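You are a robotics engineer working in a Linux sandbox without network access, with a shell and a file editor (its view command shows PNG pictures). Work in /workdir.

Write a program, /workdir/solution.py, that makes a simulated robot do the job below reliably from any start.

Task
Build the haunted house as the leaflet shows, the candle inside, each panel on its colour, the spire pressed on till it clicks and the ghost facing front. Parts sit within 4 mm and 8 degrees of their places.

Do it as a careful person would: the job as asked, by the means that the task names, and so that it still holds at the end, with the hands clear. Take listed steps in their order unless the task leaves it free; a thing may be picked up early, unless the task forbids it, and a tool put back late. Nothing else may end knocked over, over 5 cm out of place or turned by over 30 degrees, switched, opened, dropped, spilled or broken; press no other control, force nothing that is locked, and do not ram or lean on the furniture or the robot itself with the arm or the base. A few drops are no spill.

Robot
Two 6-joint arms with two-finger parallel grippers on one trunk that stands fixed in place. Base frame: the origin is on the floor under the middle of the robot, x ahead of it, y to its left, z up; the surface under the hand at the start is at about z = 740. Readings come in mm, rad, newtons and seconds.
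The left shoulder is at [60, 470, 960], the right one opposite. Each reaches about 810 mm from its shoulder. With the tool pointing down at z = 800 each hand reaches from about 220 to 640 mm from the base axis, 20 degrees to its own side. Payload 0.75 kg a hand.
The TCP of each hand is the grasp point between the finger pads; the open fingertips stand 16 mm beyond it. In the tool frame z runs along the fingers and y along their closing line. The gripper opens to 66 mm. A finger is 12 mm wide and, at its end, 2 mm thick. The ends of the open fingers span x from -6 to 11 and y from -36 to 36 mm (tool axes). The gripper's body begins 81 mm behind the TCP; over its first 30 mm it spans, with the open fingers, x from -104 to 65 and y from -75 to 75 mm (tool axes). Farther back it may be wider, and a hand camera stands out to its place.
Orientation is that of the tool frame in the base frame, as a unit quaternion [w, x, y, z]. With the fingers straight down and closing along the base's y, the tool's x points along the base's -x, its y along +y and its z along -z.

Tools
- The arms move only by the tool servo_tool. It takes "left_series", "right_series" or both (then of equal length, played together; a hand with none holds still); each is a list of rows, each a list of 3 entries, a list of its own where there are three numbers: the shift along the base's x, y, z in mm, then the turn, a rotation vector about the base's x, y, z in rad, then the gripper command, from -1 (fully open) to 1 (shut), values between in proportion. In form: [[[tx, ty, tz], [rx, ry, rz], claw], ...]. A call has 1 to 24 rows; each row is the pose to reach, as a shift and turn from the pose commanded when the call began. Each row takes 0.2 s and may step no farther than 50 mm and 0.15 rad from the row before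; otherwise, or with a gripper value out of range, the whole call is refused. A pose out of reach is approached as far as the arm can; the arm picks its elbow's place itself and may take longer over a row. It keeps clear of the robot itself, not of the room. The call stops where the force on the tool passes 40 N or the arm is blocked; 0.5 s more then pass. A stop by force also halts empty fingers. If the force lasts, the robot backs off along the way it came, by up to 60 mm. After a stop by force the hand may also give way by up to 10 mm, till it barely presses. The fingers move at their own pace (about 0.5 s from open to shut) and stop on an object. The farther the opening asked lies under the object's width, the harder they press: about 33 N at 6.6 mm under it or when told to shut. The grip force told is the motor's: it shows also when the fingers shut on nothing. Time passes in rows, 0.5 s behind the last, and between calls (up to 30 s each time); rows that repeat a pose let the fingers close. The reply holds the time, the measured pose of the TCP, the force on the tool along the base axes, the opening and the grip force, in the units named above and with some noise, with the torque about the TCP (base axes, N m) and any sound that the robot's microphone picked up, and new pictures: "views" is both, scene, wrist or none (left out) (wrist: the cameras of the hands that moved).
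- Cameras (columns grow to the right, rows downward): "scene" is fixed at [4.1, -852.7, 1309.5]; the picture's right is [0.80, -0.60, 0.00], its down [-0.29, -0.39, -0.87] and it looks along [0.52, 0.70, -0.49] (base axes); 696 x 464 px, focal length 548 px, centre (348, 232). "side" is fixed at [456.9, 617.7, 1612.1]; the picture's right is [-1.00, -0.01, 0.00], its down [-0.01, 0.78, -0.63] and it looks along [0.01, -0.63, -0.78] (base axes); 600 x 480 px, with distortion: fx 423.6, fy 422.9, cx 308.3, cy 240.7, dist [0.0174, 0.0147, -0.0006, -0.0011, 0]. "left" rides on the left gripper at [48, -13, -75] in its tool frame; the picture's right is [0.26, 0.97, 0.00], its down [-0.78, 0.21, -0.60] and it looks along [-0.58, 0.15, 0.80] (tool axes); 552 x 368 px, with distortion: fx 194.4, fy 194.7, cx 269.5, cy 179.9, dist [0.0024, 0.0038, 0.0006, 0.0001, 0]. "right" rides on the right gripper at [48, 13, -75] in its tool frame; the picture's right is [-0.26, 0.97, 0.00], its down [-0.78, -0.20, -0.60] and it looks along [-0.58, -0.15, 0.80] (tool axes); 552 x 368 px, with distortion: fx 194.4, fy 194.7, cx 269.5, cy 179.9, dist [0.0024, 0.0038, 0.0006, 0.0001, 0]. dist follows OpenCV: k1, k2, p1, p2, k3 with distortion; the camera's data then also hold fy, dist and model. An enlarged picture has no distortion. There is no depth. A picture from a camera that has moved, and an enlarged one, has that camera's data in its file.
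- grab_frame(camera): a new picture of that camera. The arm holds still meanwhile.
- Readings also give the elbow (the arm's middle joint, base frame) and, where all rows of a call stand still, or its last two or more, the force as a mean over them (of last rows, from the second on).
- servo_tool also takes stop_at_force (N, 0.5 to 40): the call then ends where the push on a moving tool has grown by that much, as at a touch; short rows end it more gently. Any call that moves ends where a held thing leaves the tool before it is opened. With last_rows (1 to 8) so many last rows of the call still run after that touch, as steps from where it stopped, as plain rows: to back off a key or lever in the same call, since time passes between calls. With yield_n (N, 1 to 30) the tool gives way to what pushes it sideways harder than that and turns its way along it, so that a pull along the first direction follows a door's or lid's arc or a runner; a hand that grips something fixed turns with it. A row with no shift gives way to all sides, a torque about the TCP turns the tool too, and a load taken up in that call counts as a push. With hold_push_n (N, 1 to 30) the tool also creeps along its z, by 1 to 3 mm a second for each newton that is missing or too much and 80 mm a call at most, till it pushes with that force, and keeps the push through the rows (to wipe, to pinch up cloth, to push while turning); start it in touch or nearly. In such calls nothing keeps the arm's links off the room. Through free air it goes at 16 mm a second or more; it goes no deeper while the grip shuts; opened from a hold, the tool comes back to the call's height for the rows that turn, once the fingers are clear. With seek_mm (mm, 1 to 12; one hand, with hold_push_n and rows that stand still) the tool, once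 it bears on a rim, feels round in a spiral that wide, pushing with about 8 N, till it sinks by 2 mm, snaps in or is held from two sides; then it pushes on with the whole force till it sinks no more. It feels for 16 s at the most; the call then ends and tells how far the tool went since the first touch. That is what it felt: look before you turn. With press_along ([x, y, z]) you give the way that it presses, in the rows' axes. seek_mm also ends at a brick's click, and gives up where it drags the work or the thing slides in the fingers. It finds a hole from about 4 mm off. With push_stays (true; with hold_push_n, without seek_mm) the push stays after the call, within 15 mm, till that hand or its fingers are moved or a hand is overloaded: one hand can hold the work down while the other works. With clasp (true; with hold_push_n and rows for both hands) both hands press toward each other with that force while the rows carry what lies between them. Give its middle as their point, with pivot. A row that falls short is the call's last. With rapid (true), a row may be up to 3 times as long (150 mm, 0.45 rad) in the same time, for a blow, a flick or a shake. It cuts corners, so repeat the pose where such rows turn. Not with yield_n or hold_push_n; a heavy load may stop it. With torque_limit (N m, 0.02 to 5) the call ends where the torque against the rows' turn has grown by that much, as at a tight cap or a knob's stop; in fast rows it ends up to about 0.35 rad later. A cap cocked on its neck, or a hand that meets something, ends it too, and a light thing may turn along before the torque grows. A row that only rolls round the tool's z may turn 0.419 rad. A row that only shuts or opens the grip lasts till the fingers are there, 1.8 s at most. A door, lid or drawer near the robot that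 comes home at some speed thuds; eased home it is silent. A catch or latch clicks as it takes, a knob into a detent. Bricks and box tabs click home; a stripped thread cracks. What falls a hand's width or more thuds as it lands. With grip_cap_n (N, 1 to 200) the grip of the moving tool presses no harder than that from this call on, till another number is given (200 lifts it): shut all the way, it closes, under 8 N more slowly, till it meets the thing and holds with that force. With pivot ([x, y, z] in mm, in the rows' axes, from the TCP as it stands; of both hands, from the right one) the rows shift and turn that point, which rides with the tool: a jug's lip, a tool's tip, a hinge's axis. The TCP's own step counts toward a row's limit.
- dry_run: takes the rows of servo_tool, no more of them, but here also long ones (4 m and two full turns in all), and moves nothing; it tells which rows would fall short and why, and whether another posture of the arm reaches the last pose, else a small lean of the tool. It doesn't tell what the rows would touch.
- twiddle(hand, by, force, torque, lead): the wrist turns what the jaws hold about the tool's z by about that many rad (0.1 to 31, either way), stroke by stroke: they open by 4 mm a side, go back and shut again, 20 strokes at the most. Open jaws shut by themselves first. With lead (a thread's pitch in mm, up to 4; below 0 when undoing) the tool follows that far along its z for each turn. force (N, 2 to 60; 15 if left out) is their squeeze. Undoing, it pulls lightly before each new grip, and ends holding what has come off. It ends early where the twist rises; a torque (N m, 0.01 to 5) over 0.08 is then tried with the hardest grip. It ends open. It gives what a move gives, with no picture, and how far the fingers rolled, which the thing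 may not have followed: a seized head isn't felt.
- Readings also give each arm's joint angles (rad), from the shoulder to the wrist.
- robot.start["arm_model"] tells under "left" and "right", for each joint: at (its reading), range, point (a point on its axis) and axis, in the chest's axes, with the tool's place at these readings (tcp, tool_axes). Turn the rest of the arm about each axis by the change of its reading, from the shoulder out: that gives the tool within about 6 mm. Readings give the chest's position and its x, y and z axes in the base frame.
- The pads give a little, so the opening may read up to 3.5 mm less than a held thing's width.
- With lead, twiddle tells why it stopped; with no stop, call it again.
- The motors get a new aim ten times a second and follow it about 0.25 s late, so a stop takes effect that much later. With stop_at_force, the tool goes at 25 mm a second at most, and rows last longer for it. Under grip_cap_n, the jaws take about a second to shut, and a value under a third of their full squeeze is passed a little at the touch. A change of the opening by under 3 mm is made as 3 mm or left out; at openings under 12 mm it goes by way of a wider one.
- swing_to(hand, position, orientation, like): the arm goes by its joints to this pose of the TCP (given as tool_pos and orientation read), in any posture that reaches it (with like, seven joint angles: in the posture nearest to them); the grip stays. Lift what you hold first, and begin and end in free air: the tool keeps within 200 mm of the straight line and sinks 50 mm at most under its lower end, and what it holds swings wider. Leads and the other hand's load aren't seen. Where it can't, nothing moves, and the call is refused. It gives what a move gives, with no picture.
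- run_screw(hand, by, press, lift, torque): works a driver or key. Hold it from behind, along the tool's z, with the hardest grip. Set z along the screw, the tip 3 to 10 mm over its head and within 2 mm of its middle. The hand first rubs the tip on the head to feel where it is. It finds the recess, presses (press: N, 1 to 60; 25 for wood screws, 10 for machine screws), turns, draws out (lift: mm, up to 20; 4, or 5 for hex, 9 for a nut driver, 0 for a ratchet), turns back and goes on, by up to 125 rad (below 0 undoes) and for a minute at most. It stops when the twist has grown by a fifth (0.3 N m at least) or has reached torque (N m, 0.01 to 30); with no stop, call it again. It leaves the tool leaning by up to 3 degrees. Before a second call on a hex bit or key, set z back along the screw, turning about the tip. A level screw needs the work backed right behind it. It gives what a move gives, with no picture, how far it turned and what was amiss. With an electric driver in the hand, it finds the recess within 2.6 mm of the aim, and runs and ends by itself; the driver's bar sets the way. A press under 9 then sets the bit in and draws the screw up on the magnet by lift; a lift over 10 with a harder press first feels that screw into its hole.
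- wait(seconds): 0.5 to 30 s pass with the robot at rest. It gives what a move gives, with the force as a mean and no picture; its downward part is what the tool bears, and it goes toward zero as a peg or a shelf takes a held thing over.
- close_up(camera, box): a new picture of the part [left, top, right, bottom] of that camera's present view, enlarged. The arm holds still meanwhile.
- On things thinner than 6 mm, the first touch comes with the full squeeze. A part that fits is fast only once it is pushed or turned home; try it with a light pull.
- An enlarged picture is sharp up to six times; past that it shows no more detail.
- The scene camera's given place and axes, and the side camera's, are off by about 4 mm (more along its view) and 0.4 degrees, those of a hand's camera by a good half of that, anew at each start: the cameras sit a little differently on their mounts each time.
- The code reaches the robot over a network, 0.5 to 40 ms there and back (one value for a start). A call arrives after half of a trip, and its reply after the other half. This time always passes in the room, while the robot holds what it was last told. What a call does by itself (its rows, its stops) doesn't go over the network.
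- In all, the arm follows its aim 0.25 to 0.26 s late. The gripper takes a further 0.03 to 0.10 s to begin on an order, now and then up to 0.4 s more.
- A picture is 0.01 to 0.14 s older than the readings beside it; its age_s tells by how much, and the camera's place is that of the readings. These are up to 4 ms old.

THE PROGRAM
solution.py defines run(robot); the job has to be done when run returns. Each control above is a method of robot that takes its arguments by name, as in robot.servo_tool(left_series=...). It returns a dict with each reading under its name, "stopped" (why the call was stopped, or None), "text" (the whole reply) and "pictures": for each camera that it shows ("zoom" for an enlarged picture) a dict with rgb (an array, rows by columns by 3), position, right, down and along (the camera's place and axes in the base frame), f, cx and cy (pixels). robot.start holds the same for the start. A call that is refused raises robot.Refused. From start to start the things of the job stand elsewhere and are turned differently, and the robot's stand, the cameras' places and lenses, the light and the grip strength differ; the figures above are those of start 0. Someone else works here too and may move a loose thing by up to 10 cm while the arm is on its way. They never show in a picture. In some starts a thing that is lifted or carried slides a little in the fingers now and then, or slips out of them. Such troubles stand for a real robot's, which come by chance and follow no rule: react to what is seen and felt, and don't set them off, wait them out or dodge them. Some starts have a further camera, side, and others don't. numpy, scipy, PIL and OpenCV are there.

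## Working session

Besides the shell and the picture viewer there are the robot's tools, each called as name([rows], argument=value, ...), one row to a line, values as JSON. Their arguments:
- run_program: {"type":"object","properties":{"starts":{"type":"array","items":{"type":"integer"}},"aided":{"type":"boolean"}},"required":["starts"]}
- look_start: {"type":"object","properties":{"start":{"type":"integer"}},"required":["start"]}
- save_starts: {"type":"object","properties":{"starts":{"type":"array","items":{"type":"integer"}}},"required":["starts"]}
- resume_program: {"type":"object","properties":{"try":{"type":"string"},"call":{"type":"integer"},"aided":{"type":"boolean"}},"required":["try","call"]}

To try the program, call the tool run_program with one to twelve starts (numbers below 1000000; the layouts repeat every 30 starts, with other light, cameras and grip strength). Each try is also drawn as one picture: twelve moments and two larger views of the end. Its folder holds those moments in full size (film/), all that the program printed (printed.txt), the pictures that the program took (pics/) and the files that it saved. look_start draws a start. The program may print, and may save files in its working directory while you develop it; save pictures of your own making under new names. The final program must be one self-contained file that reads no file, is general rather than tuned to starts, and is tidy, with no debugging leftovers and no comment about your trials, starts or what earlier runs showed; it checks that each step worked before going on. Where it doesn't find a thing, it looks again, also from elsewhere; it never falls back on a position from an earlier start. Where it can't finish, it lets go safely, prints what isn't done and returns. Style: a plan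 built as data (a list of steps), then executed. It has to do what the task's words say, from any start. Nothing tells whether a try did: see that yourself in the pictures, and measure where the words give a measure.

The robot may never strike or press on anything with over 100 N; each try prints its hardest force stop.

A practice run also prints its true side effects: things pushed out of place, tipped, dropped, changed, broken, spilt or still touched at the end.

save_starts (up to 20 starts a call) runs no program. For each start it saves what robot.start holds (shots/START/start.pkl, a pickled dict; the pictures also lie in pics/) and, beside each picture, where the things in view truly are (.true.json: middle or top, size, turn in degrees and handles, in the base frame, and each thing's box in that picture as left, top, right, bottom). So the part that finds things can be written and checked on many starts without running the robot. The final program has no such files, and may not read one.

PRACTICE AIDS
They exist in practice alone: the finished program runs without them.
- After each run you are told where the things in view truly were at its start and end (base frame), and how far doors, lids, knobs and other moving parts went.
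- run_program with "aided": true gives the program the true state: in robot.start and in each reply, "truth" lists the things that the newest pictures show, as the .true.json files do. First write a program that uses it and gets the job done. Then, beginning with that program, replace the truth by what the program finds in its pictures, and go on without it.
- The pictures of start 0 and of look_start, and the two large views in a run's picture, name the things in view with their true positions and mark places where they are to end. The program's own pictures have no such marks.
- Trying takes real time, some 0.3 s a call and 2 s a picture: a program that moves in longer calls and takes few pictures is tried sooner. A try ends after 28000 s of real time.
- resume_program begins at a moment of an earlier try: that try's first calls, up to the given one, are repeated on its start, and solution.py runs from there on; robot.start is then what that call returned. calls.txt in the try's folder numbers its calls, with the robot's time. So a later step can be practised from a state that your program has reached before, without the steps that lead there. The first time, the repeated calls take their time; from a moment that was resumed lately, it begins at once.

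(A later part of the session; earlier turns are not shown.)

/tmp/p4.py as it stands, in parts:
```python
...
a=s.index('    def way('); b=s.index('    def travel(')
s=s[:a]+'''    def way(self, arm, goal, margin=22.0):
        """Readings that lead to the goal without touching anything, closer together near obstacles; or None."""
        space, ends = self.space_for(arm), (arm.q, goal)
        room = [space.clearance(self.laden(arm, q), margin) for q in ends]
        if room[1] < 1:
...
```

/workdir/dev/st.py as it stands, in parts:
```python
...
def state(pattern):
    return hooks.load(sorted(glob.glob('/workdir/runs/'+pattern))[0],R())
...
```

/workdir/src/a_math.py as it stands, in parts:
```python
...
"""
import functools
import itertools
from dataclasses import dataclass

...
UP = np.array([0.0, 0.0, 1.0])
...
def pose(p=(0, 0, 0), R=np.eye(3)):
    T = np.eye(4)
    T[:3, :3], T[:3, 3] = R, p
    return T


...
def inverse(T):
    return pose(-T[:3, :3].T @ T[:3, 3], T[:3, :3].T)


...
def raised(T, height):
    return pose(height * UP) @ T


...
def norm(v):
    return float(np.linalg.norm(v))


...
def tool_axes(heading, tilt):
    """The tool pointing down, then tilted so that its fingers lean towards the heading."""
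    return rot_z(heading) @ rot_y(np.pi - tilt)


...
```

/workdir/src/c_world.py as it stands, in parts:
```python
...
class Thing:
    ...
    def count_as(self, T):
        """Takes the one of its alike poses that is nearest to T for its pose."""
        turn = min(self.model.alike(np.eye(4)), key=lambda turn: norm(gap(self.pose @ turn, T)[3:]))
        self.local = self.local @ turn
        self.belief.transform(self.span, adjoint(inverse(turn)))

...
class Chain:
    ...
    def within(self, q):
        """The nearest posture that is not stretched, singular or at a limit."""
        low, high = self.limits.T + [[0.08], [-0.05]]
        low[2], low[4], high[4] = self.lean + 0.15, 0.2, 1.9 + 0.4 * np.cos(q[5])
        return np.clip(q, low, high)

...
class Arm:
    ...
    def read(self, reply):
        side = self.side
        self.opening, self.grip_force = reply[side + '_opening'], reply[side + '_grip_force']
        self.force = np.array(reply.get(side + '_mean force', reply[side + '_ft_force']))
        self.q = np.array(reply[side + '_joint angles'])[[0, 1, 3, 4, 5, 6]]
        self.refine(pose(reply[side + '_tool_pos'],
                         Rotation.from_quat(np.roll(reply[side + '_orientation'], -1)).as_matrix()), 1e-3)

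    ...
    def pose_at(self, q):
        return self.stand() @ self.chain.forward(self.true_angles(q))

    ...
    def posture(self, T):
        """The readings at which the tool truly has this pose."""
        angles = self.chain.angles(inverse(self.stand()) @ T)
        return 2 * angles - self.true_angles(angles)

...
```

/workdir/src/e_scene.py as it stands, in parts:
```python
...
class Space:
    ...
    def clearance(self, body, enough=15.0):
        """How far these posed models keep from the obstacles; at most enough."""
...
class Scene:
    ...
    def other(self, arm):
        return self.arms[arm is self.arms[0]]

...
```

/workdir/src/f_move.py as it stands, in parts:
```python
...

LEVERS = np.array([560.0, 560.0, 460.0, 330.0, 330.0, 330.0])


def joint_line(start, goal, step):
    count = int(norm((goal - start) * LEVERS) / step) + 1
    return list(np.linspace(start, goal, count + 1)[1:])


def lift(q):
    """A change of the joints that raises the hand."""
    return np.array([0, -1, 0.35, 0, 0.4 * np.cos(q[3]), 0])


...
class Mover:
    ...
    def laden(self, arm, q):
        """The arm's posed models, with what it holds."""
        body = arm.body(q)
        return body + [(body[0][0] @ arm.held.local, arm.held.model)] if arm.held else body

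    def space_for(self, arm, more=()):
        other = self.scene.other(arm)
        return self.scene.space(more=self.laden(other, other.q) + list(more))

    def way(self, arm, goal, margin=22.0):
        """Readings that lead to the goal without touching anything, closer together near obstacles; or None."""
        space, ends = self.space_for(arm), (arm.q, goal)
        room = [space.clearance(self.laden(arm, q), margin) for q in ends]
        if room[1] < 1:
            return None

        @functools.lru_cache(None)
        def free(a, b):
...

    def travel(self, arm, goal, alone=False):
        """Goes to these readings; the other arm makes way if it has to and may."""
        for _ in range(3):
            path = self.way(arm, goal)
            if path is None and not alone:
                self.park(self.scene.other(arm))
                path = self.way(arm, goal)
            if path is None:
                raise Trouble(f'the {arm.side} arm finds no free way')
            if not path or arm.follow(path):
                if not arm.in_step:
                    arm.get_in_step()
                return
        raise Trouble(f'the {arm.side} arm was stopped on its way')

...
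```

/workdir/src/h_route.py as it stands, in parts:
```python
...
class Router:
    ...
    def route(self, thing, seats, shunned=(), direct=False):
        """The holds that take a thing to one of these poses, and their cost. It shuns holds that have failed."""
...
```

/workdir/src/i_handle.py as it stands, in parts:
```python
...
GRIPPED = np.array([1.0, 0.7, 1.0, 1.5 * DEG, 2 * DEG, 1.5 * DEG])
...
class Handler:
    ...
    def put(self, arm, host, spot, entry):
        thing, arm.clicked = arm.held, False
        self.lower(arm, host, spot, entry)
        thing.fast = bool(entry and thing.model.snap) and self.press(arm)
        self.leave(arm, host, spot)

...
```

```bash
cd /workdir && cat src/i_handle.py src/j_build.py src/z_plan.py
```

```text
# ---------------------------------------------------------------- handling

GRIPPED = np.array([1.0, 0.7, 1.0, 1.5 * DEG, 2 * DEG, 1.5 * DEG])
SLID = np.array([1.0, 0.15, 1.0, 0.4 * DEG, 2 * DEG, 0.4 * DEG])
SET_DOWN = spread(1.5, 1.5, 1.5, 2)


def backed(T, distance):
    return T @ pose((0, 0, -distance))


def frame_of(holder):
    return np.eye(4) if holder is None else holder.pose


class Handler:
    """Picks things up, passes them on and puts them down, and watches how that goes."""

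    def __init__(self, scene, mover, finder):
        self.scene, self.mover, self.finder = scene, mover, finder

    # looking

    def look_at(self, arm, thing, doubt):
        """Measures a thing and what it rides on; True if it is there."""
        picture = self.scene.picture(arm, around(landmarks(thing), 40))
        if support(thing) is not thing:
            self.finder.track(picture, support(thing), NUDGED, (1, 4))
        return self.finder.track(picture, thing, doubt)

    def expect(self, arm, thing, doubt):
        if not self.look_at(arm, thing, doubt):
            raise Lost(thing)

    def look_in_hand(self, arm, doubt=SLID):
        return self.finder.track(self.scene.picture(arm), arm.held, doubt)

    def post_observer(self, arm, points, stages):
        """Brings the other hand to where it sees these points from the side, clear of the arm's coming poses."""
        other = self.scene.other(arm)
        coming = [limb for T in stages for limb in self.mover.laden(arm, arm.posture(T))]
        sight = unit((points.mean(0) - (stages[0] @ arm.eye)[:3, 3]) * [1, 1, 0])
        if not self.mover.watch(other, points, 230, slope=35, bias=lambda sights: 1.5 * (sights @ sight) ** 2,
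                                obstacles=coming):
            self.mover.park(other)

    # taking

    def reach(self, arm, thing, grasp):
        """Brings the open hand round a thing, looking at it on the way there."""
        def goal(distance):
            return backed(thing.pose @ grasp.pose, distance)

        in_air = thing.holder in self.scene.arms
        doubt = SLID if in_air else NUDGED
        arm.fingers(grasp.width + GAPE)
        space = self.mover.space_for(arm)
        for distance in (110, 75, STANDOFF):
            q = arm.posture(goal(distance))
            if np.isfinite(arm.chain.strain(q)) and space.clearance(arm.body(q), 20) >= 20:
                break
        self.mover.travel(arm, q, alone=in_air)
        if distance > STANDOFF:
            self.expect(arm, thing, doubt)
            arm.glide(goal(STANDOFF), 14)
        self.expect(arm, thing, doubt)
        for tolerance in (2.2, 2.8, 3.5):
            arm.glide(goal(22), 7)
            self.expect(arm, thing, doubt / 4)
            for distance in (10, 0):
                arm.glide(goal(distance), 5)
            L('reach miss', (inverse(arm.pose) @ goal(0))[:3, 3], gap(arm.pose, goal(0))[3:] / DEG)
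            if norm(apply(goal(0), PAD) - apply(arm.pose, PAD)) < tolerance:
                return
            arm.glide(goal(STANDOFF), 10)
        raise Trouble(f'the fingers do not get round the {thing.name}')

    def grip(self, arm, thing, grasp):
        """Shuts the fingers, which centre the thing and square it to their pads."""
        off = to_twist(pose(-PAD) @ inverse(arm.pose) @ thing.pose @ grasp.pose @ pose(PAD)) * [1, 0, 1, 0, 1, 0]
        arm.fingers(0, 5)
        L('grip', arm.opening, off * [1, 1, 1, 57, 57, 57])
        if not max(grasp.width - 5.5, 1.5) < arm.opening < grasp.width + 1.5:
            raise Lost(thing)
        arm.held, arm.held_width = thing, arm.opening
        thing.put(arm, pose(PAD) @ from_twist(off) @ pose(-PAD) @ inverse(grasp.pose), GRIPPED)

    def seize(self, thing, hold):
        """Gets a grip on a thing, or else draws the open hand back."""
        arm = hold.arm
        thing.count_as(hold.start)
        if thing.holder not in self.scene.arms:
            self.mover.make_way(arm, [arm.posture(backed(thing.pose @ hold.grasp.pose, d)) for d in (0, STANDOFF, 110)])
        try:
            self.reach(arm, thing, hold.grasp)
            self.grip(arm, thing, hold.grasp)
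        except Trouble:
            if norm(arm.pose[:3, 3] - (thing.pose @ hold.grasp.pose)[:3, 3]) < STANDOFF - 10:
                self.withdraw(arm, hold.grasp.width + GAPE)
            raise

    def take(self, thing, hold):
        """Lifts a thing, or leaves it where it is if it sticks."""
        arm, thing.home = hold.arm, (thing.holder, thing.local)
        self.seize(thing, hold)
        start = arm.pose
        arm.glide(raised(start, LIFT), 5, free=False)
        L('lifted', gap(start, arm.pose)[:3], arm.force)
        if arm.pose[2, 3] < start[2, 3] + LIFT - 8:
            arm.glide(start, 5, free=False)
            thing.put(*thing.home, SET_DOWN)
            self.let_go(arm)
            raise Lost(thing)
        self.look_in_hand(arm)

    def withdraw(self, arm, opening):
        arm.fingers(opening, 4)
        for distance in (STANDOFF, STANDOFF / 2):
            path = arm.line(backed(arm.pose, distance), 8)
            if path:
                arm.follow(path)
                break

    def let_go(self, arm):
        """Takes the load off the arm, opens the fingers and draws them back."""
        arm.held = None
        arm.follow([arm.q], free=False)
        self.withdraw(arm, arm.held_width + 2 + GAPE)

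    def pass_on(self, thing, first, second):
        giver, taker = first.arm, second.arm
        meeting = giver.posture(first.end @ inverse(thing.local))
        self.mover.make_way(giver, [meeting])
        self.mover.travel(giver, meeting)
        self.look_in_hand(giver)
        self.seize(thing, Hold(taker, second.grasp, thing.pose @ inverse(first.end) @ second.start, second.end))
        self.let_go(giver)
        self.look_in_hand(taker, SLID / 4)

    # putting

    def look_at_seat(self, arm, marks, points):
        """Measures the held thing, and the things that mark its seat, with both cameras."""
        thing, seen = arm.held, set()
        for viewer in (self.scene.other(arm), arm):
            picture = self.scene.picture(viewer, None if viewer is arm else around(points, 45))
            for target in marks + [thing]:
                doubt = SLID if target is thing else NUDGED if target is marks[0] else NUDGED / 3
                if self.finder.track(picture, target, doubt * (target not in seen), (1, 4, 10) if target is thing else (1, 4)):
                    seen.add(target)
        if marks and not seen.intersection(marks):
            raise Lost(marks[0])
        if thing not in seen:
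            raise Trouble(f'the {thing.name} does not show in the hand')

    def lower(self, arm, host, spot, entry):
        """Puts the held thing down on a spot, given in the host's frame; it enters there by some depth."""
        thing = arm.held
        foot = np.array([0, 0, thing.model.low[2]])

        def seat():
            return frame_of(host) @ spot

        def goal(height):
            return raised(seat(), height) @ inverse(thing.local)

        marks = [part for part in self.scene.family(host) if part is host
                 or Space([(part.pose, part.model)], 0).clearance([(seat(), thing.model)], 2) < 2] if host else []
        points = np.r_[landmarks(thing, raised(seat(), entry + 5)),
                       apply(seat(), foot + entry * UP) + 14 * np.r_[np.eye(3)[:2], -np.eye(3)[:2]]]
        self.post_observer(arm, points, [goal(entry + 5), goal(entry + HOVER + 20), goal(0), backed(goal(0), STANDOFF)])
        self.mover.travel(arm, arm.posture(goal(entry + HOVER)))
        self.look_at_seat(arm, marks, points)
        for tolerance in np.linspace(1.1, 1.9, 5) + 2 * (entry == 0):
            for height in (16, 10, 6, 3):
                arm.glide(goal(entry + height), 3.5)
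                if height == 10:
                    self.look_at_seat(arm, marks, points)
                miss = apply(seat(), foot) - apply(thing.pose, foot)
                L('miss', height, miss + entry * UP, gap(thing.pose, seat())[3:] / DEG)
            if norm(miss[:2]) < tolerance and self.descend(arm, goal, entry):
                return
            arm.glide(goal(entry + HOVER), 6, free=False)
        raise Trouble(f'the {thing.name} does not go in')

    def descend(self, arm, goal, entry):
        """Goes down in stages while the thing follows; True if it got all the way."""
        for height in [*np.arange(entry - 10, 6, -16), 0]:
            arm.glide(goal(height), 3.5, free=False)
            for push in (3, 6, 10):
                L('   at', height, 'left', gap(goal(height), arm.pose)[:3], arm.force)
                if arm.pose[2, 3] - goal(height)[2, 3] < (3.5 if height else 0.2 * push + arm.held.model.snap):
                    break
                arm.glide(goal(height - 1), 3.5, free=False, push=-push * UP)
            if arm.pose[2, 3] - goal(height)[2, 3] > (5 if height else 4 + arm.held.model.snap):
                return False
        return True

    def press(self, arm):
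        """Presses the held thing down until it clicks."""
        for push in range(12, 31, 3):
            if not arm.clicked:
                arm.follow([arm.q], free=False, push=-push * UP, rest=3)
                L('press', push, arm.pose[:3, 3], arm.force, arm.clicked)
        return arm.clicked

    def press_again(self, thing, hold):
        host, spot, hold.arm.clicked = thing.holder, thing.local, False
        self.seize(thing, hold)
        thing.fast = self.press(hold.arm)
        self.leave(hold.arm, host, spot)

    def put(self, arm, host, spot, entry):
        thing, arm.clicked = arm.held, False
        self.lower(arm, host, spot, entry)
        thing.fast = bool(entry and thing.model.snap) and self.press(arm)
        self.leave(arm, host, spot)

    def leave(self, arm, host, spot):
        """Lets go of the held thing, and sees whether it stays on its spot."""
        thing = arm.held
        thing.put(host, spot, SET_DOWN)
        self.let_go(arm)
        if not any([self.look_at(viewer, thing, 0 * SET_DOWN) for viewer in (self.scene.other(arm), arm)]):
            raise Lost(thing)

    def tow(self, host, handle, hold, move):
        """Slides a host by a part that sits in it."""
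        arm, seat = hold.arm, handle.local
        self.mover.park(self.scene.other(arm))
        self.seize(handle, hold)
        start, shift = handle.pose, (move @ handle.pose - handle.pose)[:3, 3]
        try:
            arm.glide(pose(shift) @ arm.pose, 6, free=False, push=6 * unit(shift) - 2 * UP, rest=3)
        finally:
            done = (handle.pose - start)[:3, 3] * [1, 1, 0]
            turn = yaw_of(move) * norm(done) / norm(shift)
            host.put(None, flat_pose(*(start[:3, 3] + done), turn) @ pose(-start[:3, 3]) @ host.pose, spread(4, 0.3, 0.2, 4))
            handle.put(host, seat, SET_DOWN / 2)
            L('towed', shift, done, turn / DEG, arm.force)
            self.let_go(arm)


# ---------------------------------------------------------------- the job

SHIFT_ALLOWED, TURN_ALLOWED, TRIES = 3.2, 6.5 * DEG, 7


@dataclass
class Step:
    action: str
    part: str
    seat: tuple = None      # x, y, z and the turn in degrees, in the base's frame
    handle: str = None      # the part by which a board is slid
    leash: float = 0.0      # how far it may be slid


class Builder:
    """Carries out the steps of a plan."""

    def __init__(self, robot, plan):
        self.scene = scene = Scene(robot)
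        self.mover, self.router = Mover(scene), Router(scene)
        self.finder = Finder(scene, self.mover)
        self.handler = Handler(scene, self.mover, self.finder)
        self.base = scene.things['base']
        self.seats = {scene.things[step.part]: flat_pose(*step.seat[:3], step.seat[3] * DEG) for step in plan if step.seat}

    def persist(self, attempt, failure):
        """Repeats an attempt until it tells that all is well."""
        for _ in range(TRIES):
            try:
                if attempt():
                    return
            except Trouble as trouble:
                print(f'{trouble}; trying again')
                L('TROUBLE', trouble)
                if isinstance(trouble, Lost):
                    trouble.thing.missed = True
        raise Stuck(failure)

    def locate(self, *things):
        for thing in things:
            if (thing.missed or not thing.found) and not (self.finder.find_again(thing) or self.finder.find_again(thing)):
                raise Stuck(f'the {thing.name} is nowhere to be seen')

    def seated(self, thing):
        """Whether a part has been seen to sit in its place."""
        if not thing.found or thing.missed or thing.holder in self.scene.arms or thing.model.snap and not thing.fast:
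            return False
        local, model = inverse(self.base.pose) @ thing.pose, thing.model
        turn = min(norm(gap(T, self.seats[thing])[3:]) for T in model.alike(local, 180))
        return norm(apply(local, model.middle) - apply(self.seats[thing], model.middle)) < SHIFT_ALLOWED and turn < TURN_ALLOWED

    def open_jobs(self):
        return [(thing, seat) for thing, seat in self.seats.items() if thing.found and not self.seated(thing)]

    # moving parts

    def plan_route(self, thing, ends, shunned, direct=False):
        holds, cost = self.router.route(thing, ends, shunned, direct)
        L('route', thing.name, round(cost, 1), [hold.arm.side for hold in holds])
        if not np.isfinite(cost):
            raise Trouble(f'there is no way to move the {thing.name}')
        return holds

    def pick_up(self, thing, hold, shunned):
        if thing.holder not in self.scene.arms:
            shunned.append(hold)
            self.handler.take(thing, hold)

    def set_down(self, arm, T):
        """Stands the held thing on the lawn or on the table."""
        host = self.base if T[2, 3] + arm.held.model.low[2] > BOARD_Z else None
        self.handler.put(arm, host, inverse(frame_of(host)) @ T, 0)

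    def carry(self, thing, shunned):
        """Takes a part to its seat, or to where it is set down on its way there."""
        before, model = self.base.pose, thing.model
        holds = self.plan_route(thing, [before @ self.seats[thing]], shunned)
        if model.snap and thing.holder is self.base and norm(thing.local[:3, 3] - self.seats[thing][:3, 3]) < 2 * model.snap:
            return self.handler.press_again(thing, holds[0])
        self.pick_up(thing, holds[0], shunned)
        if thing.name == 'ghost' and not model.turns:
            return self.show_face(holds[0].arm, shunned)
        if len(holds) > 1 and model.stands:
            return self.set_down(holds[0].arm, holds[0].end)
        if len(holds) > 1:
            self.handler.pass_on(thing, *holds)
        self.handler.put(holds[-1].arm, self.base, inverse(before) @ holds[-1].end, model.entry)

    def stand_aside(self, thing, shunned, spots):
        holds = self.plan_route(thing, spots, shunned, direct=True)
        self.pick_up(thing, holds[0], shunned)
        self.set_down(holds[0].arm, holds[0].end)

    # the ghost's face

    def look_for_face(self, ghost):
        """Looks at the standing ghost from more sides."""
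        arm, seen = self.finder.viewer(ghost.pose[:3, 3]), []
        while len(seen) < 3 and not ghost.model.turns:
            def bias(sights):
                return sum((4 * np.maximum(unit(sights * [1, 1, 0]) @ sight, 0) for sight in seen), np.zeros(len(sights)))

            if self.mover.watch(arm, landmarks(ghost), 190, slope=28, bias=bias):
                self.handler.expect(arm, ghost, NUDGED)
            seen.append(unit((ghost.pose - arm.pose @ arm.eye)[:3, 3] * [1, 1, 0]))

    def show_face(self, arm, shunned):
        """Shows the held ghost to the other hand, and stands it elsewhere if its face stays hidden."""
        ghost, other = arm.held, self.scene.other(arm)
        for swing in (0, 35, -35):
            if not ghost.model.turns:
                tool = pose((400, arm.flank * 90, 980), tool_axes((swing - 65 * arm.flank) * DEG, 60 * DEG))
                self.mover.make_way(arm, [arm.posture(tool)])
                self.mover.travel(arm, arm.posture(tool))
                front = unit(tool_axes(-65 * arm.flank * DEG, 100 * DEG)[:, 2])
                if self.mover.watch(other, landmarks(ghost), 190, slope=20, bias=lambda sights: 5 * (1 + sights @ front)):
                    self.handler.look_at(other, ghost, SLID)
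        if not ghost.model.turns:
            self.stand_aside(ghost, shunned, self.router.free_spots(ghost))

    # the steps

    def survey(self, step):
        self.finder.survey()

    def install(self, step):
        thing, shunned = self.scene.things[step.part], []

        def attempt():
            self.locate(self.base, thing)
            if thing.name == 'ghost' and thing.holder not in self.scene.arms:
                self.look_for_face(thing)
            if not self.seated(thing):
                self.carry(thing, shunned)
            return self.seated(thing)

        self.persist(attempt, f'the {thing.name} is not in its place')

    def slide(self, step):
        """Slides a board to where the hands reach better, if that is worth it; the pumpkin makes room."""
        host, handle, pumpkin = (self.scene.things[name] for name in (step.part, step.handle, 'pumpkin'))
        home, moves, shunned = host.pose, [], []

        def attempt():
            self.locate(host, handle, pumpkin)
            if len(moves) > 2:
                return True
            move, gain = self.router.best_tow(self.open_jobs(), host, handle, home, step.leash, [pumpkin])
            L('tow', gap(host.pose, move @ host.pose) * [1, 1, 1, 57, 57, 57], gain)
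            if gain <= 0:
                return True
            swept = Space([(between(host.pose, move @ host.pose, share), host.model) for share in (0.35, 0.7, 1)], 0)
            if pumpkin.holder is not host and swept.clearance([(pumpkin.pose, pumpkin.model)], 8) < 8:
                self.stand_aside(pumpkin, shunned, self.router.spots_to_wait(pumpkin, self.seats, move, swept))
            moves.append(move)
            self.handler.tow(host, handle, *self.router.tow_hold(host, handle, move))
            host.missed = True
            return False

        self.persist(attempt, f'the {host.name} cannot be slid')

    def inspect(self, step):
        """Looks the house over from both sides, and puts back what has come off."""
        points, seen = np.concatenate([landmarks(part) for part in self.seats]), {}
        for arm in self.scene.arms:
            self.mover.park(self.scene.other(arm))
            for slope in (25, 50):
                if self.finder.look_from_elsewhere(arm, points, 330, slope=slope, through=self.scene.present()):
                    picture = self.scene.picture(arm, around(points, 20))
                    self.finder.track(picture, self.base, NUDGED)
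                    for part in self.seats:
                        fit = self.scene.fit(picture, part)
                        if fit.edges and len(fit.edges) > 30:
                            seen[part] = max(seen.get(part, 0), fit.share)
        L('INSPECT', {part.name: round(float(share), 2) for part, share in seen.items()})

    def rest(self):
        """Puts down what the hands hold, and takes them clear."""
        for arm in self.scene.arms:
            try:
                if arm.held:
                    self.stand_aside(arm.held, [], self.router.free_spots(arm.held))
                self.mover.park(arm)
            except Trouble as trouble:
                print(trouble)


PLAN = [
    Step('survey', 'base'),
    Step('install', 'candle', (0, 40, -14, 0)),
    Step('slide', 'base', handle='candle', leash=180),
    Step('install', 'post 1', (-50, -10, 0, 0)),
    Step('install', 'post 2', (50, -10, 0, 0)),
    Step('install', 'post 3', (-50, 90, 0, 0)),
    Step('install', 'post 4', (50, 90, 0, 0)),
    Step('slide', 'panel rack', handle='fence 1', leash=42),
    Step('install', 'yellow panel', (-50, 40, 0, 90)),
    Step('install', 'green panel', (0, 90, 0, 0)),
    Step('install', 'orange panel', (0, -10, 0, 0)),
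    Step('install', 'purple panel', (50, 40, 0, 90)),
    Step('install', 'ceiling', (0, 40, 100, 0)),
    Step('install', 'roof', (0, 40, 106, 0)),
    Step('install', 'spire', (0, 40, 176, 0)),
    Step('install', 'pumpkin', (-50, -56, 0, 0)),
    Step('install', 'ghost', (106, -25.6, 0, 0)),
    Step('install', 'tree', (-108, 40, 0, 0)),
    Step('install', 'fence 1', (-85, -95, 0, 0)),
    Step('install', 'fence 2', (85, -95, 0, 0)),
    Step('inspect', 'base'),
]


def run(robot):
    builder = Builder(robot, PLAN)
    for number, step in enumerate(PLAN):
        try:
            L('=====', step.action, step.part, builder)
            getattr(builder, step.action)(step)
        except (Stuck, Trouble, robot.Refused) as trouble:
            print(f'Stopped: {trouble}. Not done:', ', '.join(f'{left.action} {left.part}' for left in PLAN[number:]))
            break
    else:
        print('The haunted house is built.')
    builder.rest()
```

```bash
cd /workdir && cat dev/hooks.py dev/build.py dev/st.py dev/t38.py dev/off.py dev/t24.py dev/t37.py dev/core.py dev/sub.py dev/mont.py
```

```text
"development logging: wraps the classes in the namespace g"
import time,pickle,os,cv2,numpy as np
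def install(g,truth=None):
    t0=time.time(); log=open('log.txt','w'); st=dict(n=0,pic=None,im=None); os.makedirs('fit',exist_ok=True)
    np.set_printoptions(precision=1,suppress=True,linewidth=200)
    def L(*a): print('%4d'%(time.time()-t0),*a,file=log,flush=True)
    g['L']=L; Scene,Arm,gap,inverse=g['Scene'],g['Arm'],g['gap'],g['inverse']
    def wrap(cls,name,after=None,before=None):
        f=getattr(cls,name)
        def w(self,*a,**k):
            if before: before(self,*a,**k)
            r=f(self,*a,**k)
            if after: after(r,self,*a,**k)
            return r
        setattr(cls,name,w)
    def pic(p,sc,arm,points=None):
        st['n']+=1; p.n=st['n']; p.im=cv2.resize(p.rgb[:,:,::-1],None,fx=1.5,fy=1.5,interpolation=cv2.INTER_CUBIC); cv2.imwrite('fit/%03d.jpg'%p.n,p.im)
        pickle.dump(dict(rgb=cv2.imencode('.png',p.rgb)[1],f=p.f,centre=p.centre,T=p.pose,side=arm.side,hands={a.side:(a.pose,a.opening,a.q) for a in sc.arms},things={t.name:t.pose for t in sc.present()}),open('fit/%03d.pkl'%p.n,'wb'))
    wrap(Scene,'picture',pic)
    def fit(f,sc,p,t,laden=False):
        L('  p%d %s %s sh %.2f n %d su %.0f'%(p.n,p.arm.side[0],t.name,f.share,f.count,f.surprise),gap(t.pose,f.pose)*[1,1,1,57,57,57])
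        if f.edges is not None:
            u,_,_=f.edges.drawn(p,inverse(p.pose)@f.pose)
            for q,ok in zip((u+.5)*1.5-.5,f.good): cv2.circle(p.im,(int(q[0]*16),int(q[1]*16)),14,(0,255,0) if ok else (0,0,255),-1,cv2.LINE_AA,4)
        cv2.putText(p.im,'%d %s %s %.2f'%(p.n,p.arm.side[0],t.name,f.share),(4,20+20*getattr(p,'k',0)),0,.7,(255,0,255),2); p.k=getattr(p,'k',0)+1
        cv2.imwrite('fit/%03d.jpg'%p.n,p.im)
    wrap(Scene,'fit',fit)
    def moved(r,a,reply):
        a.calls=getattr(a,'calls',0)+1
        if a.stopped: L('  STOP',a.side,a.stopped)
        for line in reply['text'].split('\n'):
            if 'sound' in line.lower() or 'click' in line.lower() or 'thud' in line.lower(): L('  SOUND',line[:200])
    def moved0(a,reply):
        if reply['stopped']: L('  STOP',a.side,reply['stopped'],'opening',reply[a.side+'_opening'],a.pose[:3,3])
        for line in reply['text'].split('\n'):
            if any(w in line.lower() for w in('sound','click','thud','hear')): L('  SOUND',line[:200])
    wrap(Arm,'moved',None,moved0)
    rec=open('follow.pkl','wb'); f0=Arm.follow
    def follow(a,path,free=True,push=np.zeros(3),rest=1):
        q0,l0,bs=a.q.copy(),a.lag(),0; r=f0(a,path,free,push,rest)
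        pickle.dump(dict(side=a.side,q0=q0,lag0=l0,path=np.array(path),q=a.q,lag=a.lag(),shift=bs,band=a.band(a.q),free=free,push=push,held=a.held and a.held.name,w=a.chain.weight(a.q),t=time.time()-t0,force=a.force),rec); rec.flush()
        return r
    Arm.follow=follow
    return wrap,L

class Counted:
    "counts the calls, for resuming"
    def __init__(s,robot,n=0): s.__dict__.update(robot=robot,n=n,start=robot.start,Refused=robot.Refused)
    def __getattr__(s,k):
        f=getattr(s.robot,k)
        def w(*a,**kw):
            s.n+=1
            return f(*a,**kw)
        return w

import sys,types,traceback
def as_module(g):
    m=types.ModuleType('hh'); m.__dict__.update(g); sys.modules['hh']=m
    for v in g.values():
        if isinstance(v,type) and v.__module__==g['__name__']: v.__module__='hh'
def dump(name,robot,obj):
    class P(pickle.Pickler):
        def persistent_id(s,o): return 'robot' if o is robot else None
    os.makedirs('state',exist_ok=True)
    P(open('state/%04d_%s.pkl'%(robot.n,name.replace(' ','_')),'wb')).dump(obj)
def load(path,robot):
    class U(pickle.Unpickler):
        def persistent_load(s,k): return robot
    robot.n=int(os.path.basename(path)[:4])
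    return U(open(path,'rb')).load()
def main(g,robot,run,resume):
    wrap,L0=install(g); robot=Counted(robot); as_module(g); B=g['Builder']; gap,inverse=g['gap'],g['inverse']; t0=time.time()
    def L(*a):
        if a[0]=='=====':
            dump(a[1]+'_'+a[2],robot,a[3]); a=a[:3]+(robot.n,'cpu',int(time.process_time()))
        L0(*a)
    g['L']=L
    wrap(g['Finder'],'search',lambda r,f,t,near=None:L('search',t.name,r))
    def installed(r,b,step):
        t=b.scene.things[step.part]; S=b.base.pose@b.seats[t]
        L('PLACED',t.name,min((gap(T,S)*[1,1,1,57,57,57] for T in t.model.alike(t.pose,180)),key=lambda x:np.abs(x[3:]).sum()))
    wrap(B,'install',installed)
    if resume:
        import glob
        off=lambda f:sum(np.abs(a.q-np.array(robot.start[a.side+'_joint angles'])[[0,1,3,4,5,6]]).sum() for a in load(f,robot).scene.arms)
        resume=min([f for p in resume.split(',') for f in glob.glob('/workdir/runs/'+p)],key=off); L0('resume',resume,off(resume))
        b=load(resume,robot); fresh=g['kit']()
        for n,t in b.scene.things.items(): t.model=g['ghost_model'](bool(t.model.turns)) if n=='ghost' else fresh[n]
        for t in b.scene.things.values(): t.__dict__.setdefault('home',None)
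        b.seats={b.scene.things[s.part]:g['flat_pose'](*s.seat[:3],s.seat[3]*g['DEG']) for s in g['PLAN'] if s.seat}
        g['Builder']=lambda robot,plan:b
        k=[(s.action+'_'+s.part).replace(' ','_') for s in g['PLAN']].index(os.path.basename(resume)[5:-4]); g['PLAN']=g['PLAN'][k:k+int(open('/workdir/dev/nsteps').read())]
    try: run(robot)
    except Exception:
        L(traceback.format_exc()); print(traceback.format_exc()[-600:])
    L('END',robot.n,'cpu',int(time.process_time())); print('time',int(time.time()-t0),'cpu',int(time.process_time()))
"build.py final | dev | resume RUNDIR STATEFILE : writes solution.py"
import sys,glob,re
mode=sys.argv[1]
src=''.join(open(f).read() for f in sorted(glob.glob('/workdir/src/[a-z]_*.py')))
if mode=='final':
    src=re.sub(r'^ *L\(.*\)\n','',src,flags=re.M)
else:
    src+='''

import sys; sys.path.insert(0,'/workdir/dev')
import hooks
_run=run
def run(robot):
    hooks.main(globals(),robot,_run,%r)
'''%(sys.argv[2] if mode=='resume' else None)
compile(src,'solution.py','exec'); open('/workdir/solution.py','w').write(src); print(len(src.split('\n')),'lines')
"load a dumped state offline"
from dbg import *
import core,hooks,sys,types
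sys.modules['hh']=core
class R:
    class Refused(Exception): pass
def state(pattern):
    return hooks.load(sorted(glob.glob('/workdir/runs/'+pattern))[0],R())
def follows(run):
    f=open(glob.glob(f'/workdir/runs/{run}/follow.pkl')[0],'rb'); out=[]
    while True:
        try: out.append(pickle.load(f))
        except EOFError: return out
core.L=lambda *a:None
from st import *
b=state('022_start0/state/*install_tree*'); sc=b.scene; t=sc.things['tree']; H,c=b.router.route(t,[b.base.pose@b.seats[t]]); h=H[0]; a=h.arm
t.count_as(h.start); a.q=a.posture(raised(t.pose@h.grasp.pose,30)); t.put(a,inverse(h.grasp.pose),GRIPPED); a.held=t; a.opening=5
o=sc.other(a); o.q=o.posture(pose((330, o.flank * 430, 1080), tool_axes(0, 0.15)))
for k in range(5):
    t0=time.time(); w=b.mover.way(a,a.posture(raised(h.end,35)@h.grasp.pose)); print(w and len(w),time.time()-t0)
sp=b.mover.space_for(a); print([round(sp.clearance(b.mover.laden(a,q),60)) for q in w])
from fake import *
from lay import *
SEATS=[('candle',(0,40,-14),0),('post 1',(-50,-10,0),0),('post 2',(50,-10,0),0),('post 3',(-50,90,0),0),('post 4',(50,90,0),0),
 ('yellow panel',(-50,40,0),90),('green panel',(0,90,0),0),('orange panel',(0,-10,0),0),('purple panel',(50,40,0),90),('ceiling',(0,40,100),0),('roof',(0,40,106),0),('spire',(0,40,176),0),
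 ('pumpkin',(-50,-56,0),0),('ghost',(106,-25.6,0),0),('tree',(-108,40,0),0),('fence 1',(-85,-95,0),0),('fence 2',(85,-95,0),0)]
def world(s):
    rb=Fake(s); sc=Scene(rb); rb.bind(sc); P=true_poses(s)
    f=f'/workdir/runs/015_start{s}/things.pkl'
    if os.path.exists(f):
        d=pickle.load(open(f,'rb')); P['pumpkin']=flat_pose(*d['pumpkin'][0][:2,3],740)
    elif s==20: P['pumpkin']=pose((231,-252,740))
    if 'ghost' not in P:
        g=named(s,'ghost')[0]; P['ghost']=flat_pose(*g['centre'][:2],740,g['yaw']*DEG)@sc.things['ghost'].model.rests[1]
    sc.things['ghost'].model=ghost_model(True)
    for n,T in P.items():
        t=sc.things[n]
        if t.holder is None: t.put(None,T,spread(.3,.3,.3,.3))
    corners=np.concatenate([apply(t.pose,t.model.corners) for t in sc.present()])
    sc.floor,sc.front,sc.back=TABLE_Z,corners[:,0].min(),corners[:,0].max()+10
    return rb,sc
def rehearse(sc,verbose=False):
    ro=Router(sc); base=sc.things['base']; out=[]
    for n,p,y in SEATS:
        t=sc.things[n]; seat=flat_pose(*p,y*DEG)
        if t.found:
            t0=time.time(); H,c=ro.route(t,[base.pose@seat]); out.append((n,c,''.join(h.arm.side[0] for h in H),time.time()-t0))
        t.put(base,seat,spread(.3,.3,.3,.3))
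    return out
def show(out): return ' '.join('%s:%s%.1f'%(n[:2]+n[-1],a,c) for n,c,a,t in out)+' t=%.0f'%sum(o[3] for o in out)
if __name__=='__main__':
    import sys
    for s in map(int,sys.argv[1:]):
        rb,sc=world(s); print(s,show(rehearse(sc)))
from off import *
import sys
for s in map(int,sys.argv[1:]):
    rb,sc=world(s); ro=Router(sc); th=sc.things; base=th['base']; t0=time.time()
    jobs=[(th[n],flat_pose(*p,y*DEG)) for n,p,y in SEATS if th[n].found]
    c=ro.route(th['candle'],[base.pose@jobs[0][1]])[1]; th['candle'].put(base,jobs[0][1],spread(1,1,1,1)); o=f'{s:2d} c{c:.1f} fr{sc.front:.0f}'
    for host,handle,leash in((base,th['candle'],180),(th['panel rack'],th['fence 1'],44)):
        M,g=ro.best_tow(jobs[1:],host,handle,host.pose,leash,[th['pumpkin']]); d=gap(host.pose,M@host.pose); host.put(None,M@host.pose,spread(1,1,1,1)); o+=' (%d,%d,%d)'%(d[0],d[1],d[5]/DEG)
    o+=' min%d t%.0f '%(apply(base.pose,base.model.corners)[:,0].min(),time.time()-t0)
    pk=th['pumpkin']
    if pk.found and Space([(base.pose,base.model)],0).clearance([(pk.pose,pk.model)])<5: pk.put(base,pose((105,80,0)),spread(1,1,1,1)); o+='aside'
    SE=SEATS.pop(0); r=rehearse(sc); SEATS.insert(0,SE)
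    print(o,show([x for x in r if x[1]>3.5 or len(x[2])>1]),flush=True)
from dbg import *
from mont import mont
import sys
K=kit(); K['ghost']=ghost_model(True)
ims=[]
for a in sys.argv[1:]:
    run,n,name=a.split(':'); name=name.replace('_',' '); p=saved(run,int(n)); im=cv2.resize(p.rgb[:,:,::-1],None,fx=2,fy=2,interpolation=cv2.INTER_CUBIC)
    wire(im,p,p.d['things'][name],K[name].solids)
    cv2.putText(im,a,(4,24),0,.8,(255,0,255),2); ims.append(im)
mont(ims,'/workdir/v/a.png',2,940)
import glob,os
for _f in sorted(glob.glob('/workdir/src/[a-z]_*.py')):
    exec(compile(open(_f).read(),_f,'exec'))
def sub(f,a,b,n=1):
    f='/workdir/'+f; s=open(f).read(); assert s.count(a)>=1,(f,a); open(f,'w').write(s.replace(a,b) if n==0 else s.replace(a,b,n))
import sys,cv2,numpy as np
def mont(files,out,cols=3,w=None):
    ims=[cv2.imread(f) if isinstance(f,str) else f for f in files]
    if w: ims=[cv2.resize(i,(w,int(i.shape[0]*w/i.shape[1])),interpolation=cv2.INTER_AREA if w<i.shape[1] else cv2.INTER_CUBIC) for i in ims]
    H=max(i.shape[0] for i in ims);W=max(i.shape[1] for i in ims)
    rows=(len(ims)+cols-1)//cols
    o=np.zeros((rows*H,cols*W,3),np.uint8)
    for k,i in enumerate(ims):
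        o[k//cols*H:k//cols*H+i.shape[0],k%cols*W:k%cols*W+i.shape[1]]=i
        if isinstance(files[k],str): cv2.putText(o,files[k][-30:],(k%cols*W+3,k//cols*H+14),0,0.45,(0,0,255),1)
    cv2.imwrite(out,o)
if __name__=='__main__':
    mont(sys.argv[4:],sys.argv[1],int(sys.argv[2]),int(sys.argv[3]) or None)
```

```bash
cd /workdir && ls runs/023_start2 runs/023_start2/state runs/023_start2/film; for s in 2 6 12 14; do echo == $s; awk '/===== install pumpkin/,0' runs/023_start$s/log.txt | grep -v '^ *[0-9]*   p[0-9]' | head -20; done
```

```text
runs/023_start2:
calls.txt
film
film.png
fit
follow.pkl
log.txt
pics
printed.txt
solution.py
state

runs/023_start2/film:
00_0s.png
01_46s.png
02_77s.png
03_130s.png
04_189s.png
05_275s.png
06_346s.png
07_476s.png
08_662s.png
09_864s.png
10_963s.png
11_1074s.png

runs/023_start2/state:
0000_survey_base.pkl
0077_install_candle.pkl
0111_slide_base.pkl
0165_install_post_1.pkl
0202_install_post_2.pkl
0231_install_post_3.pkl
0279_install_post_4.pkl
0317_install_yellow_panel.pkl
0317_slide_panel_rack.pkl
0354_install_green_panel.pkl
0405_install_orange_panel.pkl
0443_install_purple_panel.pkl
0481_install_ceiling.pkl
0520_install_roof.pkl
0559_install_spire.pkl
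0593_install_pumpkin.pkl
== 2
1419 ===== install pumpkin 593 cpu 77
1420 route pumpkin 3.5 ['left']
1439 reach miss [ 0.1 -0.   0.8] [ 0.1 -0.1  0.2]
1444 grip 40.3 [ 0.1  0.   0.8 -0.   0.1 -0. ]
1449 lifted [-0.3 -1.1 30.2] [-0.3 -0.1 -3.9]
1464 TROUBLE the left arm finds no free way
1464 route pumpkin 1.7 ['left']
1480 TROUBLE the left arm finds no free way
1481 route pumpkin 1.7 ['left']
1493 TROUBLE the left arm finds no free way
1493 route pumpkin 1.7 ['left']
1505 TROUBLE the left arm finds no free way
1505 route pumpkin 1.7 ['left']
1518 TROUBLE the left arm finds no free way
1518 route pumpkin 1.7 ['left']
1530 TROUBLE the left arm finds no free way
1530 route pumpkin 1.7 ['left']
1542 TROUBLE the left arm finds no free way
1548 route pumpkin 1.4 ['left']
1573 END 626 cpu 97
== 6
1515 ===== install pumpkin 651 cpu 84
1516 route pumpkin 3.5 ['right']
1538 reach miss [ 1.2 -0.1  1.6] [-0.4 -0.2 -0. ]
1543 grip 37.6 [ 1.2 -0.   1.6  0.  -0.1 -0. ]
1547 lifted [-0.1 -0.4 29.3] [-0.2 -0.4 -2.2]
1561 TROUBLE the right arm finds no free way
1561 route pumpkin 1.1 ['right']
1579 TROUBLE the right arm finds no free way
1580 route pumpkin 1.1 ['right']
1598 TROUBLE the right arm finds no free way
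1598 route pumpkin 1.1 ['right']
1616 TROUBLE the right arm finds no free way
1617 route pumpkin 1.1 ['right']
1635 TROUBLE the right arm finds no free way
1635 route pumpkin 1.1 ['right']
1653 TROUBLE the right arm finds no free way
1653 route pumpkin 1.1 ['right']
1673 TROUBLE the right arm finds no free way
1682 route pumpkin 0.7 ['right']
1711 END 697 cpu 105
== 12
1625 ===== install pumpkin 624 cpu 74
1626 route pumpkin 2.8 ['right']
1652 reach miss [0.9 1.8 1.2] [-0.  -0.   0.3]
1658 reach miss [0.1 2.1 1.3] [-0.   0.1  0.2]
1661 grip 37.4 [ 0.1  0.   1.3 -0.  -0.1 -0. ]
1665 lifted [ 1.2  1.3 30.5] [ 2.9  2.4 -2.2]
1686 TROUBLE the right arm finds no free way
1686 route pumpkin 1.5 ['right']
1705 TROUBLE the right arm finds no free way
1705 route pumpkin 1.5 ['right']
1726 TROUBLE the right arm finds no free way
1726 route pumpkin 1.5 ['right']
1746 TROUBLE the right arm finds no free way
1747 route pumpkin 1.5 ['right']
1763 TROUBLE the right arm finds no free way
1763 route pumpkin 1.5 ['right']
1785 TROUBLE the right arm finds no free way
1785 route pumpkin 1.5 ['right']
1806 TROUBLE the right arm finds no free way
1816 route pumpkin 1.0 ['right']
== 14
1325 ===== install pumpkin 549 cpu 78
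1327 route pumpkin 7.6 ['right', 'left']
1347 reach miss [-0.4 -0.1 -0.4] [0.2 0.  0. ]
1349 grip 37.7 [-0.4 -0.  -0.4 -0.  -0.1 -0. ]
1353 lifted [ 2.5  1.3 30.8] [ 0.6  0.4 -2.8]
1369 miss 16 [ -0.6  -1.4 -16.6] [-0.3  0.2  0.1]
1373 miss 10 [ -0.3   0.  -10.7] [-0.2  0.2 -0.1]
1375 miss 6 [-1.9 -1.7 -6.9] [-0.2  0.4 -0. ]
1377 miss 3 [-0.6  0.1 -3. ] [-0.   0.3 -0.2]
1379    at 0 left [2.1 2.  0.9] [-2.  -3.8  0.6]
1380    at 0 left [2.  2.  0.2] [ 1.3  2.3 13. ]
1387 route pumpkin 2.9 ['left']
1407 reach miss [-0.  -0.2 -1. ] [-0.   0.1  0.1]
1409 grip 40.0 [-0. -0. -1.  0.  0. -0.]
1413 lifted [ 0.6 -2.  31.1] [ 1.5 -3.  -2. ]
1440 TROUBLE the left arm finds no free way
1440 route pumpkin 2.3 ['left']
1469 TROUBLE the left arm finds no free way
1469 route pumpkin 2.3 ['left']
1496 TROUBLE the left arm finds no free way
```

View /workdir/runs/023_start3/film.png

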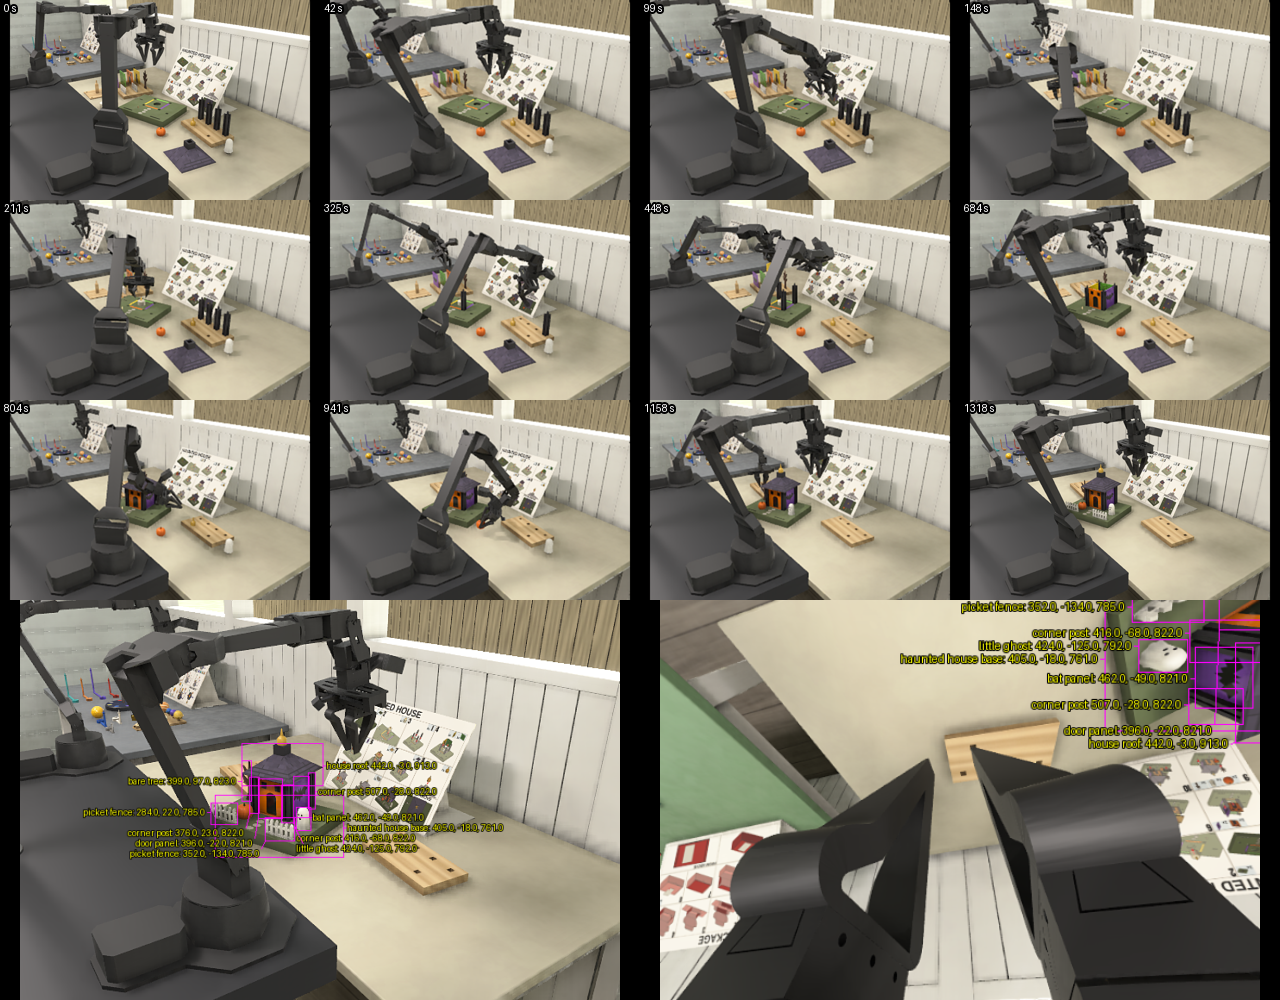

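```bash
cd /workdir/dev && cat > t39.py <<'E'
from st import *
for s in (2,6,12):
    b=state(f'023_start{s}/state/*install_pumpkin*'); sc=b.scene; t=sc.things['pumpkin']; H,c=b.router.route(t,[b.base.pose@b.seats[t]]); h=H[0]; a=h.arm
    t.count_as(h.start); a.q=a.posture(raised(t.pose@h.grasp.pose,30)); t.put(a,inverse(h.grasp.pose),GRIPPED); a.held=t; a.opening=39
    o=sc.other(a); o.q=o.posture(pose((330, o.flank * 430, 1080), tool_axes(0, 0.15)))
    goal=a.posture(raised(h.end,34)@h.grasp.pose)
    sp=b.mover.space_for(a); print(s,a.side,c,[round(sp.clearance([x],60),1) for x in b.mover.laden(a,goal)],[round(sp.clearance([x],60),1) for x in b.mover.laden(a,a.q)], (inverse(b.base.pose)@h.end@h.grasp.pose)[:3,2])
    for k in range(3):
        t0=time.time(); w=b.mover.way(a,goal); print(w and len(w),time.time()-t0)
E
python t39.py
```

```text
2 left 3.487728464937022 [np.float64(11.1), 60, np.float64(15.3)] [np.float64(9.1), 60, np.float64(28.0)] [ 0.09  0.49 -0.87]
None 0.30161571502685547
None 0.3119983673095703
None 0.3526723384857178
6 right 3.4634364321904254 [np.float64(7.2), 60, np.float64(15.7)] [np.float64(8.5), 60, np.float64(17.8)] [ 0.25  0.43 -0.87]
None 0.2456202507019043
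None 0.2881181240081787
None 0.25375866889953613
12 right 2.7676925564923365 [np.float64(19.6), np.float64(53.5), np.float64(15.8)] [np.float64(26.3), 60, np.float64(30.0)] [ 0.13  0.75 -0.64]
None 0.9225344657897949
None 0.8288192749023438
None 0.973984956741333
```

```bash
cd /workdir && cp -r src src_bak2 && python - <<'E'
import re
s=open('src/f_move.py').read()
a=s.index('    def way(self'); b=s.index('    def travel(self')
s=s[:a]+'''    def escape(self, arm, start, space):
        """Readings that lead from a posture out into free air, never nearer to anything than at first; or None."""
        T, first = arm.pose_at(start), space.clearance(self.laden(arm, start), MARGIN + 4)
        queue, seen = [(0, (0, 0, 0), first, [start])], {(0, 0, 0)}
        while queue and len(seen) < 900:
            _, cell, room, path = heapq.heappop(queue)
            if room >= MARGIN + 4:
                return path
            for step in set(map(tuple, cell + STEPS)) - seen:
                seen.add(step)
                shift = 10.0 * np.array(step)
                q = arm.chain.within(arm.posture(pose(shift) @ T))
                room = space.clearance(self.laden(arm, q), MARGIN + 4)
                if room > min(first - 1.5, 12) and norm((q - path[-1]) * LEVERS) < 150:
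                    heapq.heappush(queue, (0.12 * norm(shift) + 0.06 * shift @ (T[:3, 2] - UP) - room, step, room, path + [q]))
        return None

    def way(self, arm, goal):
        """Readings that lead to the goal without touching anything, closer together near obstacles; or None."""
        space = self.space_for(arm)
        if space.clearance(self.laden(arm, goal), 1) < 1:
            return None
        out, back = self.escape(arm, arm.q, space), self.escape(arm, goal, space)
        if not out or not back:
            return None

        @functools.lru_cache(None)
        def free(a, b):
            return all(space.clearance(self.laden(arm, q), MARGIN) >= MARGIN for q in joint_line(np.array(a), np.array(b), 20)[::-1])

        def detours(q):
            changes = [height * lift(q) for height in (0.12, 0.25, 0.45)]
            changes += [size * (self.random.uniform(0, 2) * lift(q) + self.random.normal(size=6)) for size in np.linspace(0.03, 0.45, 40)]
            return [tuple(q)] + [tuple(arm.chain.within(q + change)) for change in changes]

        first, last, crossings = tuple(out[-1]), tuple(back[-1]), 0
        routes = np.array([(first, a, b, last) for a, b in itertools.product(detours(out[-1]), detours(back[-1]))])
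        for _, a, b, _ in routes[np.argsort(np.linalg.norm(np.diff(routes, axis=1) * LEVERS, axis=2).sum(1))]:
            if crossings < 200 and free(first, tuple(a)) and free(last, tuple(b)):
                crossings += 1
                if free(tuple(a), tuple(b)):
                    path = [q for leg in ((out[-1], a), (a, b), (b, back[-1])) if norm(leg[1] - leg[0]) for q in joint_line(*leg, 21)]
                    return out[1:] + [q for k, q in enumerate(path, 1 - len(path))
                                      if k % 2 == 0 or space.clearance(self.laden(arm, q), 30) < 30] + back[-2::-1]
        return None

'''+s[b:]
s=s.replace('''LEVERS = np.array([560.0, 560.0, 460.0, 330.0, 330.0, 330.0])
''','''LEVERS = np.array([560.0, 560.0, 460.0, 330.0, 330.0, 330.0])
MARGIN = 22.0
STEPS = np.array([step for step in itertools.product((-1, 0, 1), repeat=3) if any(step)])
''')
open('src/f_move.py','w').write(s)
s=open('src/a_math.py').read()
s=s.replace('import functools\n','import functools\nimport heapq\n')
open('src/a_math.py','w').write(s)
E
cd dev; cat >> t39.py <<'E'
    print([round(sp.clearance(b.mover.laden(a,q),60)) for q in w])
E
python t39.py; python t38.py
```

```text
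2 left 3.487728464937022 [np.float64(11.1), 60, np.float64(15.3)] [np.float64(9.1), 60, np.float64(28.0)] [ 0.09  0.49 -0.87]
50 1.7930002212524414
54 1.5436782836914062
63 1.1514747142791748
[23, 20, 19, 18, 32, 33, 33, 33, 30, 28, 26, 27, 28, 29, 29, 30, 29, 29, 28, 28, 27, 27, 27, 27, 27, 28, 28, 28, 29, 30, 30, 31, 30, 29, 28, 26, 24, 23, 23, 24, 25, 26, 26, 27, 28, 28, 29, 30, 30, 33, 37, 34, 38, 44, 45, 36, 30, 23, 20, 17, 11, 15, 11]
6 right 3.4634364321904254 [np.float64(7.2), 60, np.float64(15.7)] [np.float64(8.5), 60, np.float64(17.8)] [ 0.25  0.43 -0.87]
None 1.0866401195526123
None 1.101701259613037
None 1.0573093891143799
48 2.600928783416748
51 1.7177002429962158
51 2.888246536254883
49 2.6469779014587402
53 1.4880931377410889
[27, 51, 60, 60, 60, 60, 60, 60, 60, 60, 60, 56, 50, 44, 39, 34, 29, 28, 25, 24, 26, 27, 28, 26, 23, 24, 24, 23, 21, 20, 18, 19, 19, 17, 18, 18, 19, 22, 32, 33, 32, 36, 22, 26, 25, 24, 24, 24, 25, 26, 18, 13, 5]Traceback (most recent call last):
  File "/workdir/dev/t39.py", line 10, in <module>
    print([round(sp.clearance(b.mover.laden(a,q),60)) for q in w])
                                                               ^
TypeError: 'NoneType' object is not iterable
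```

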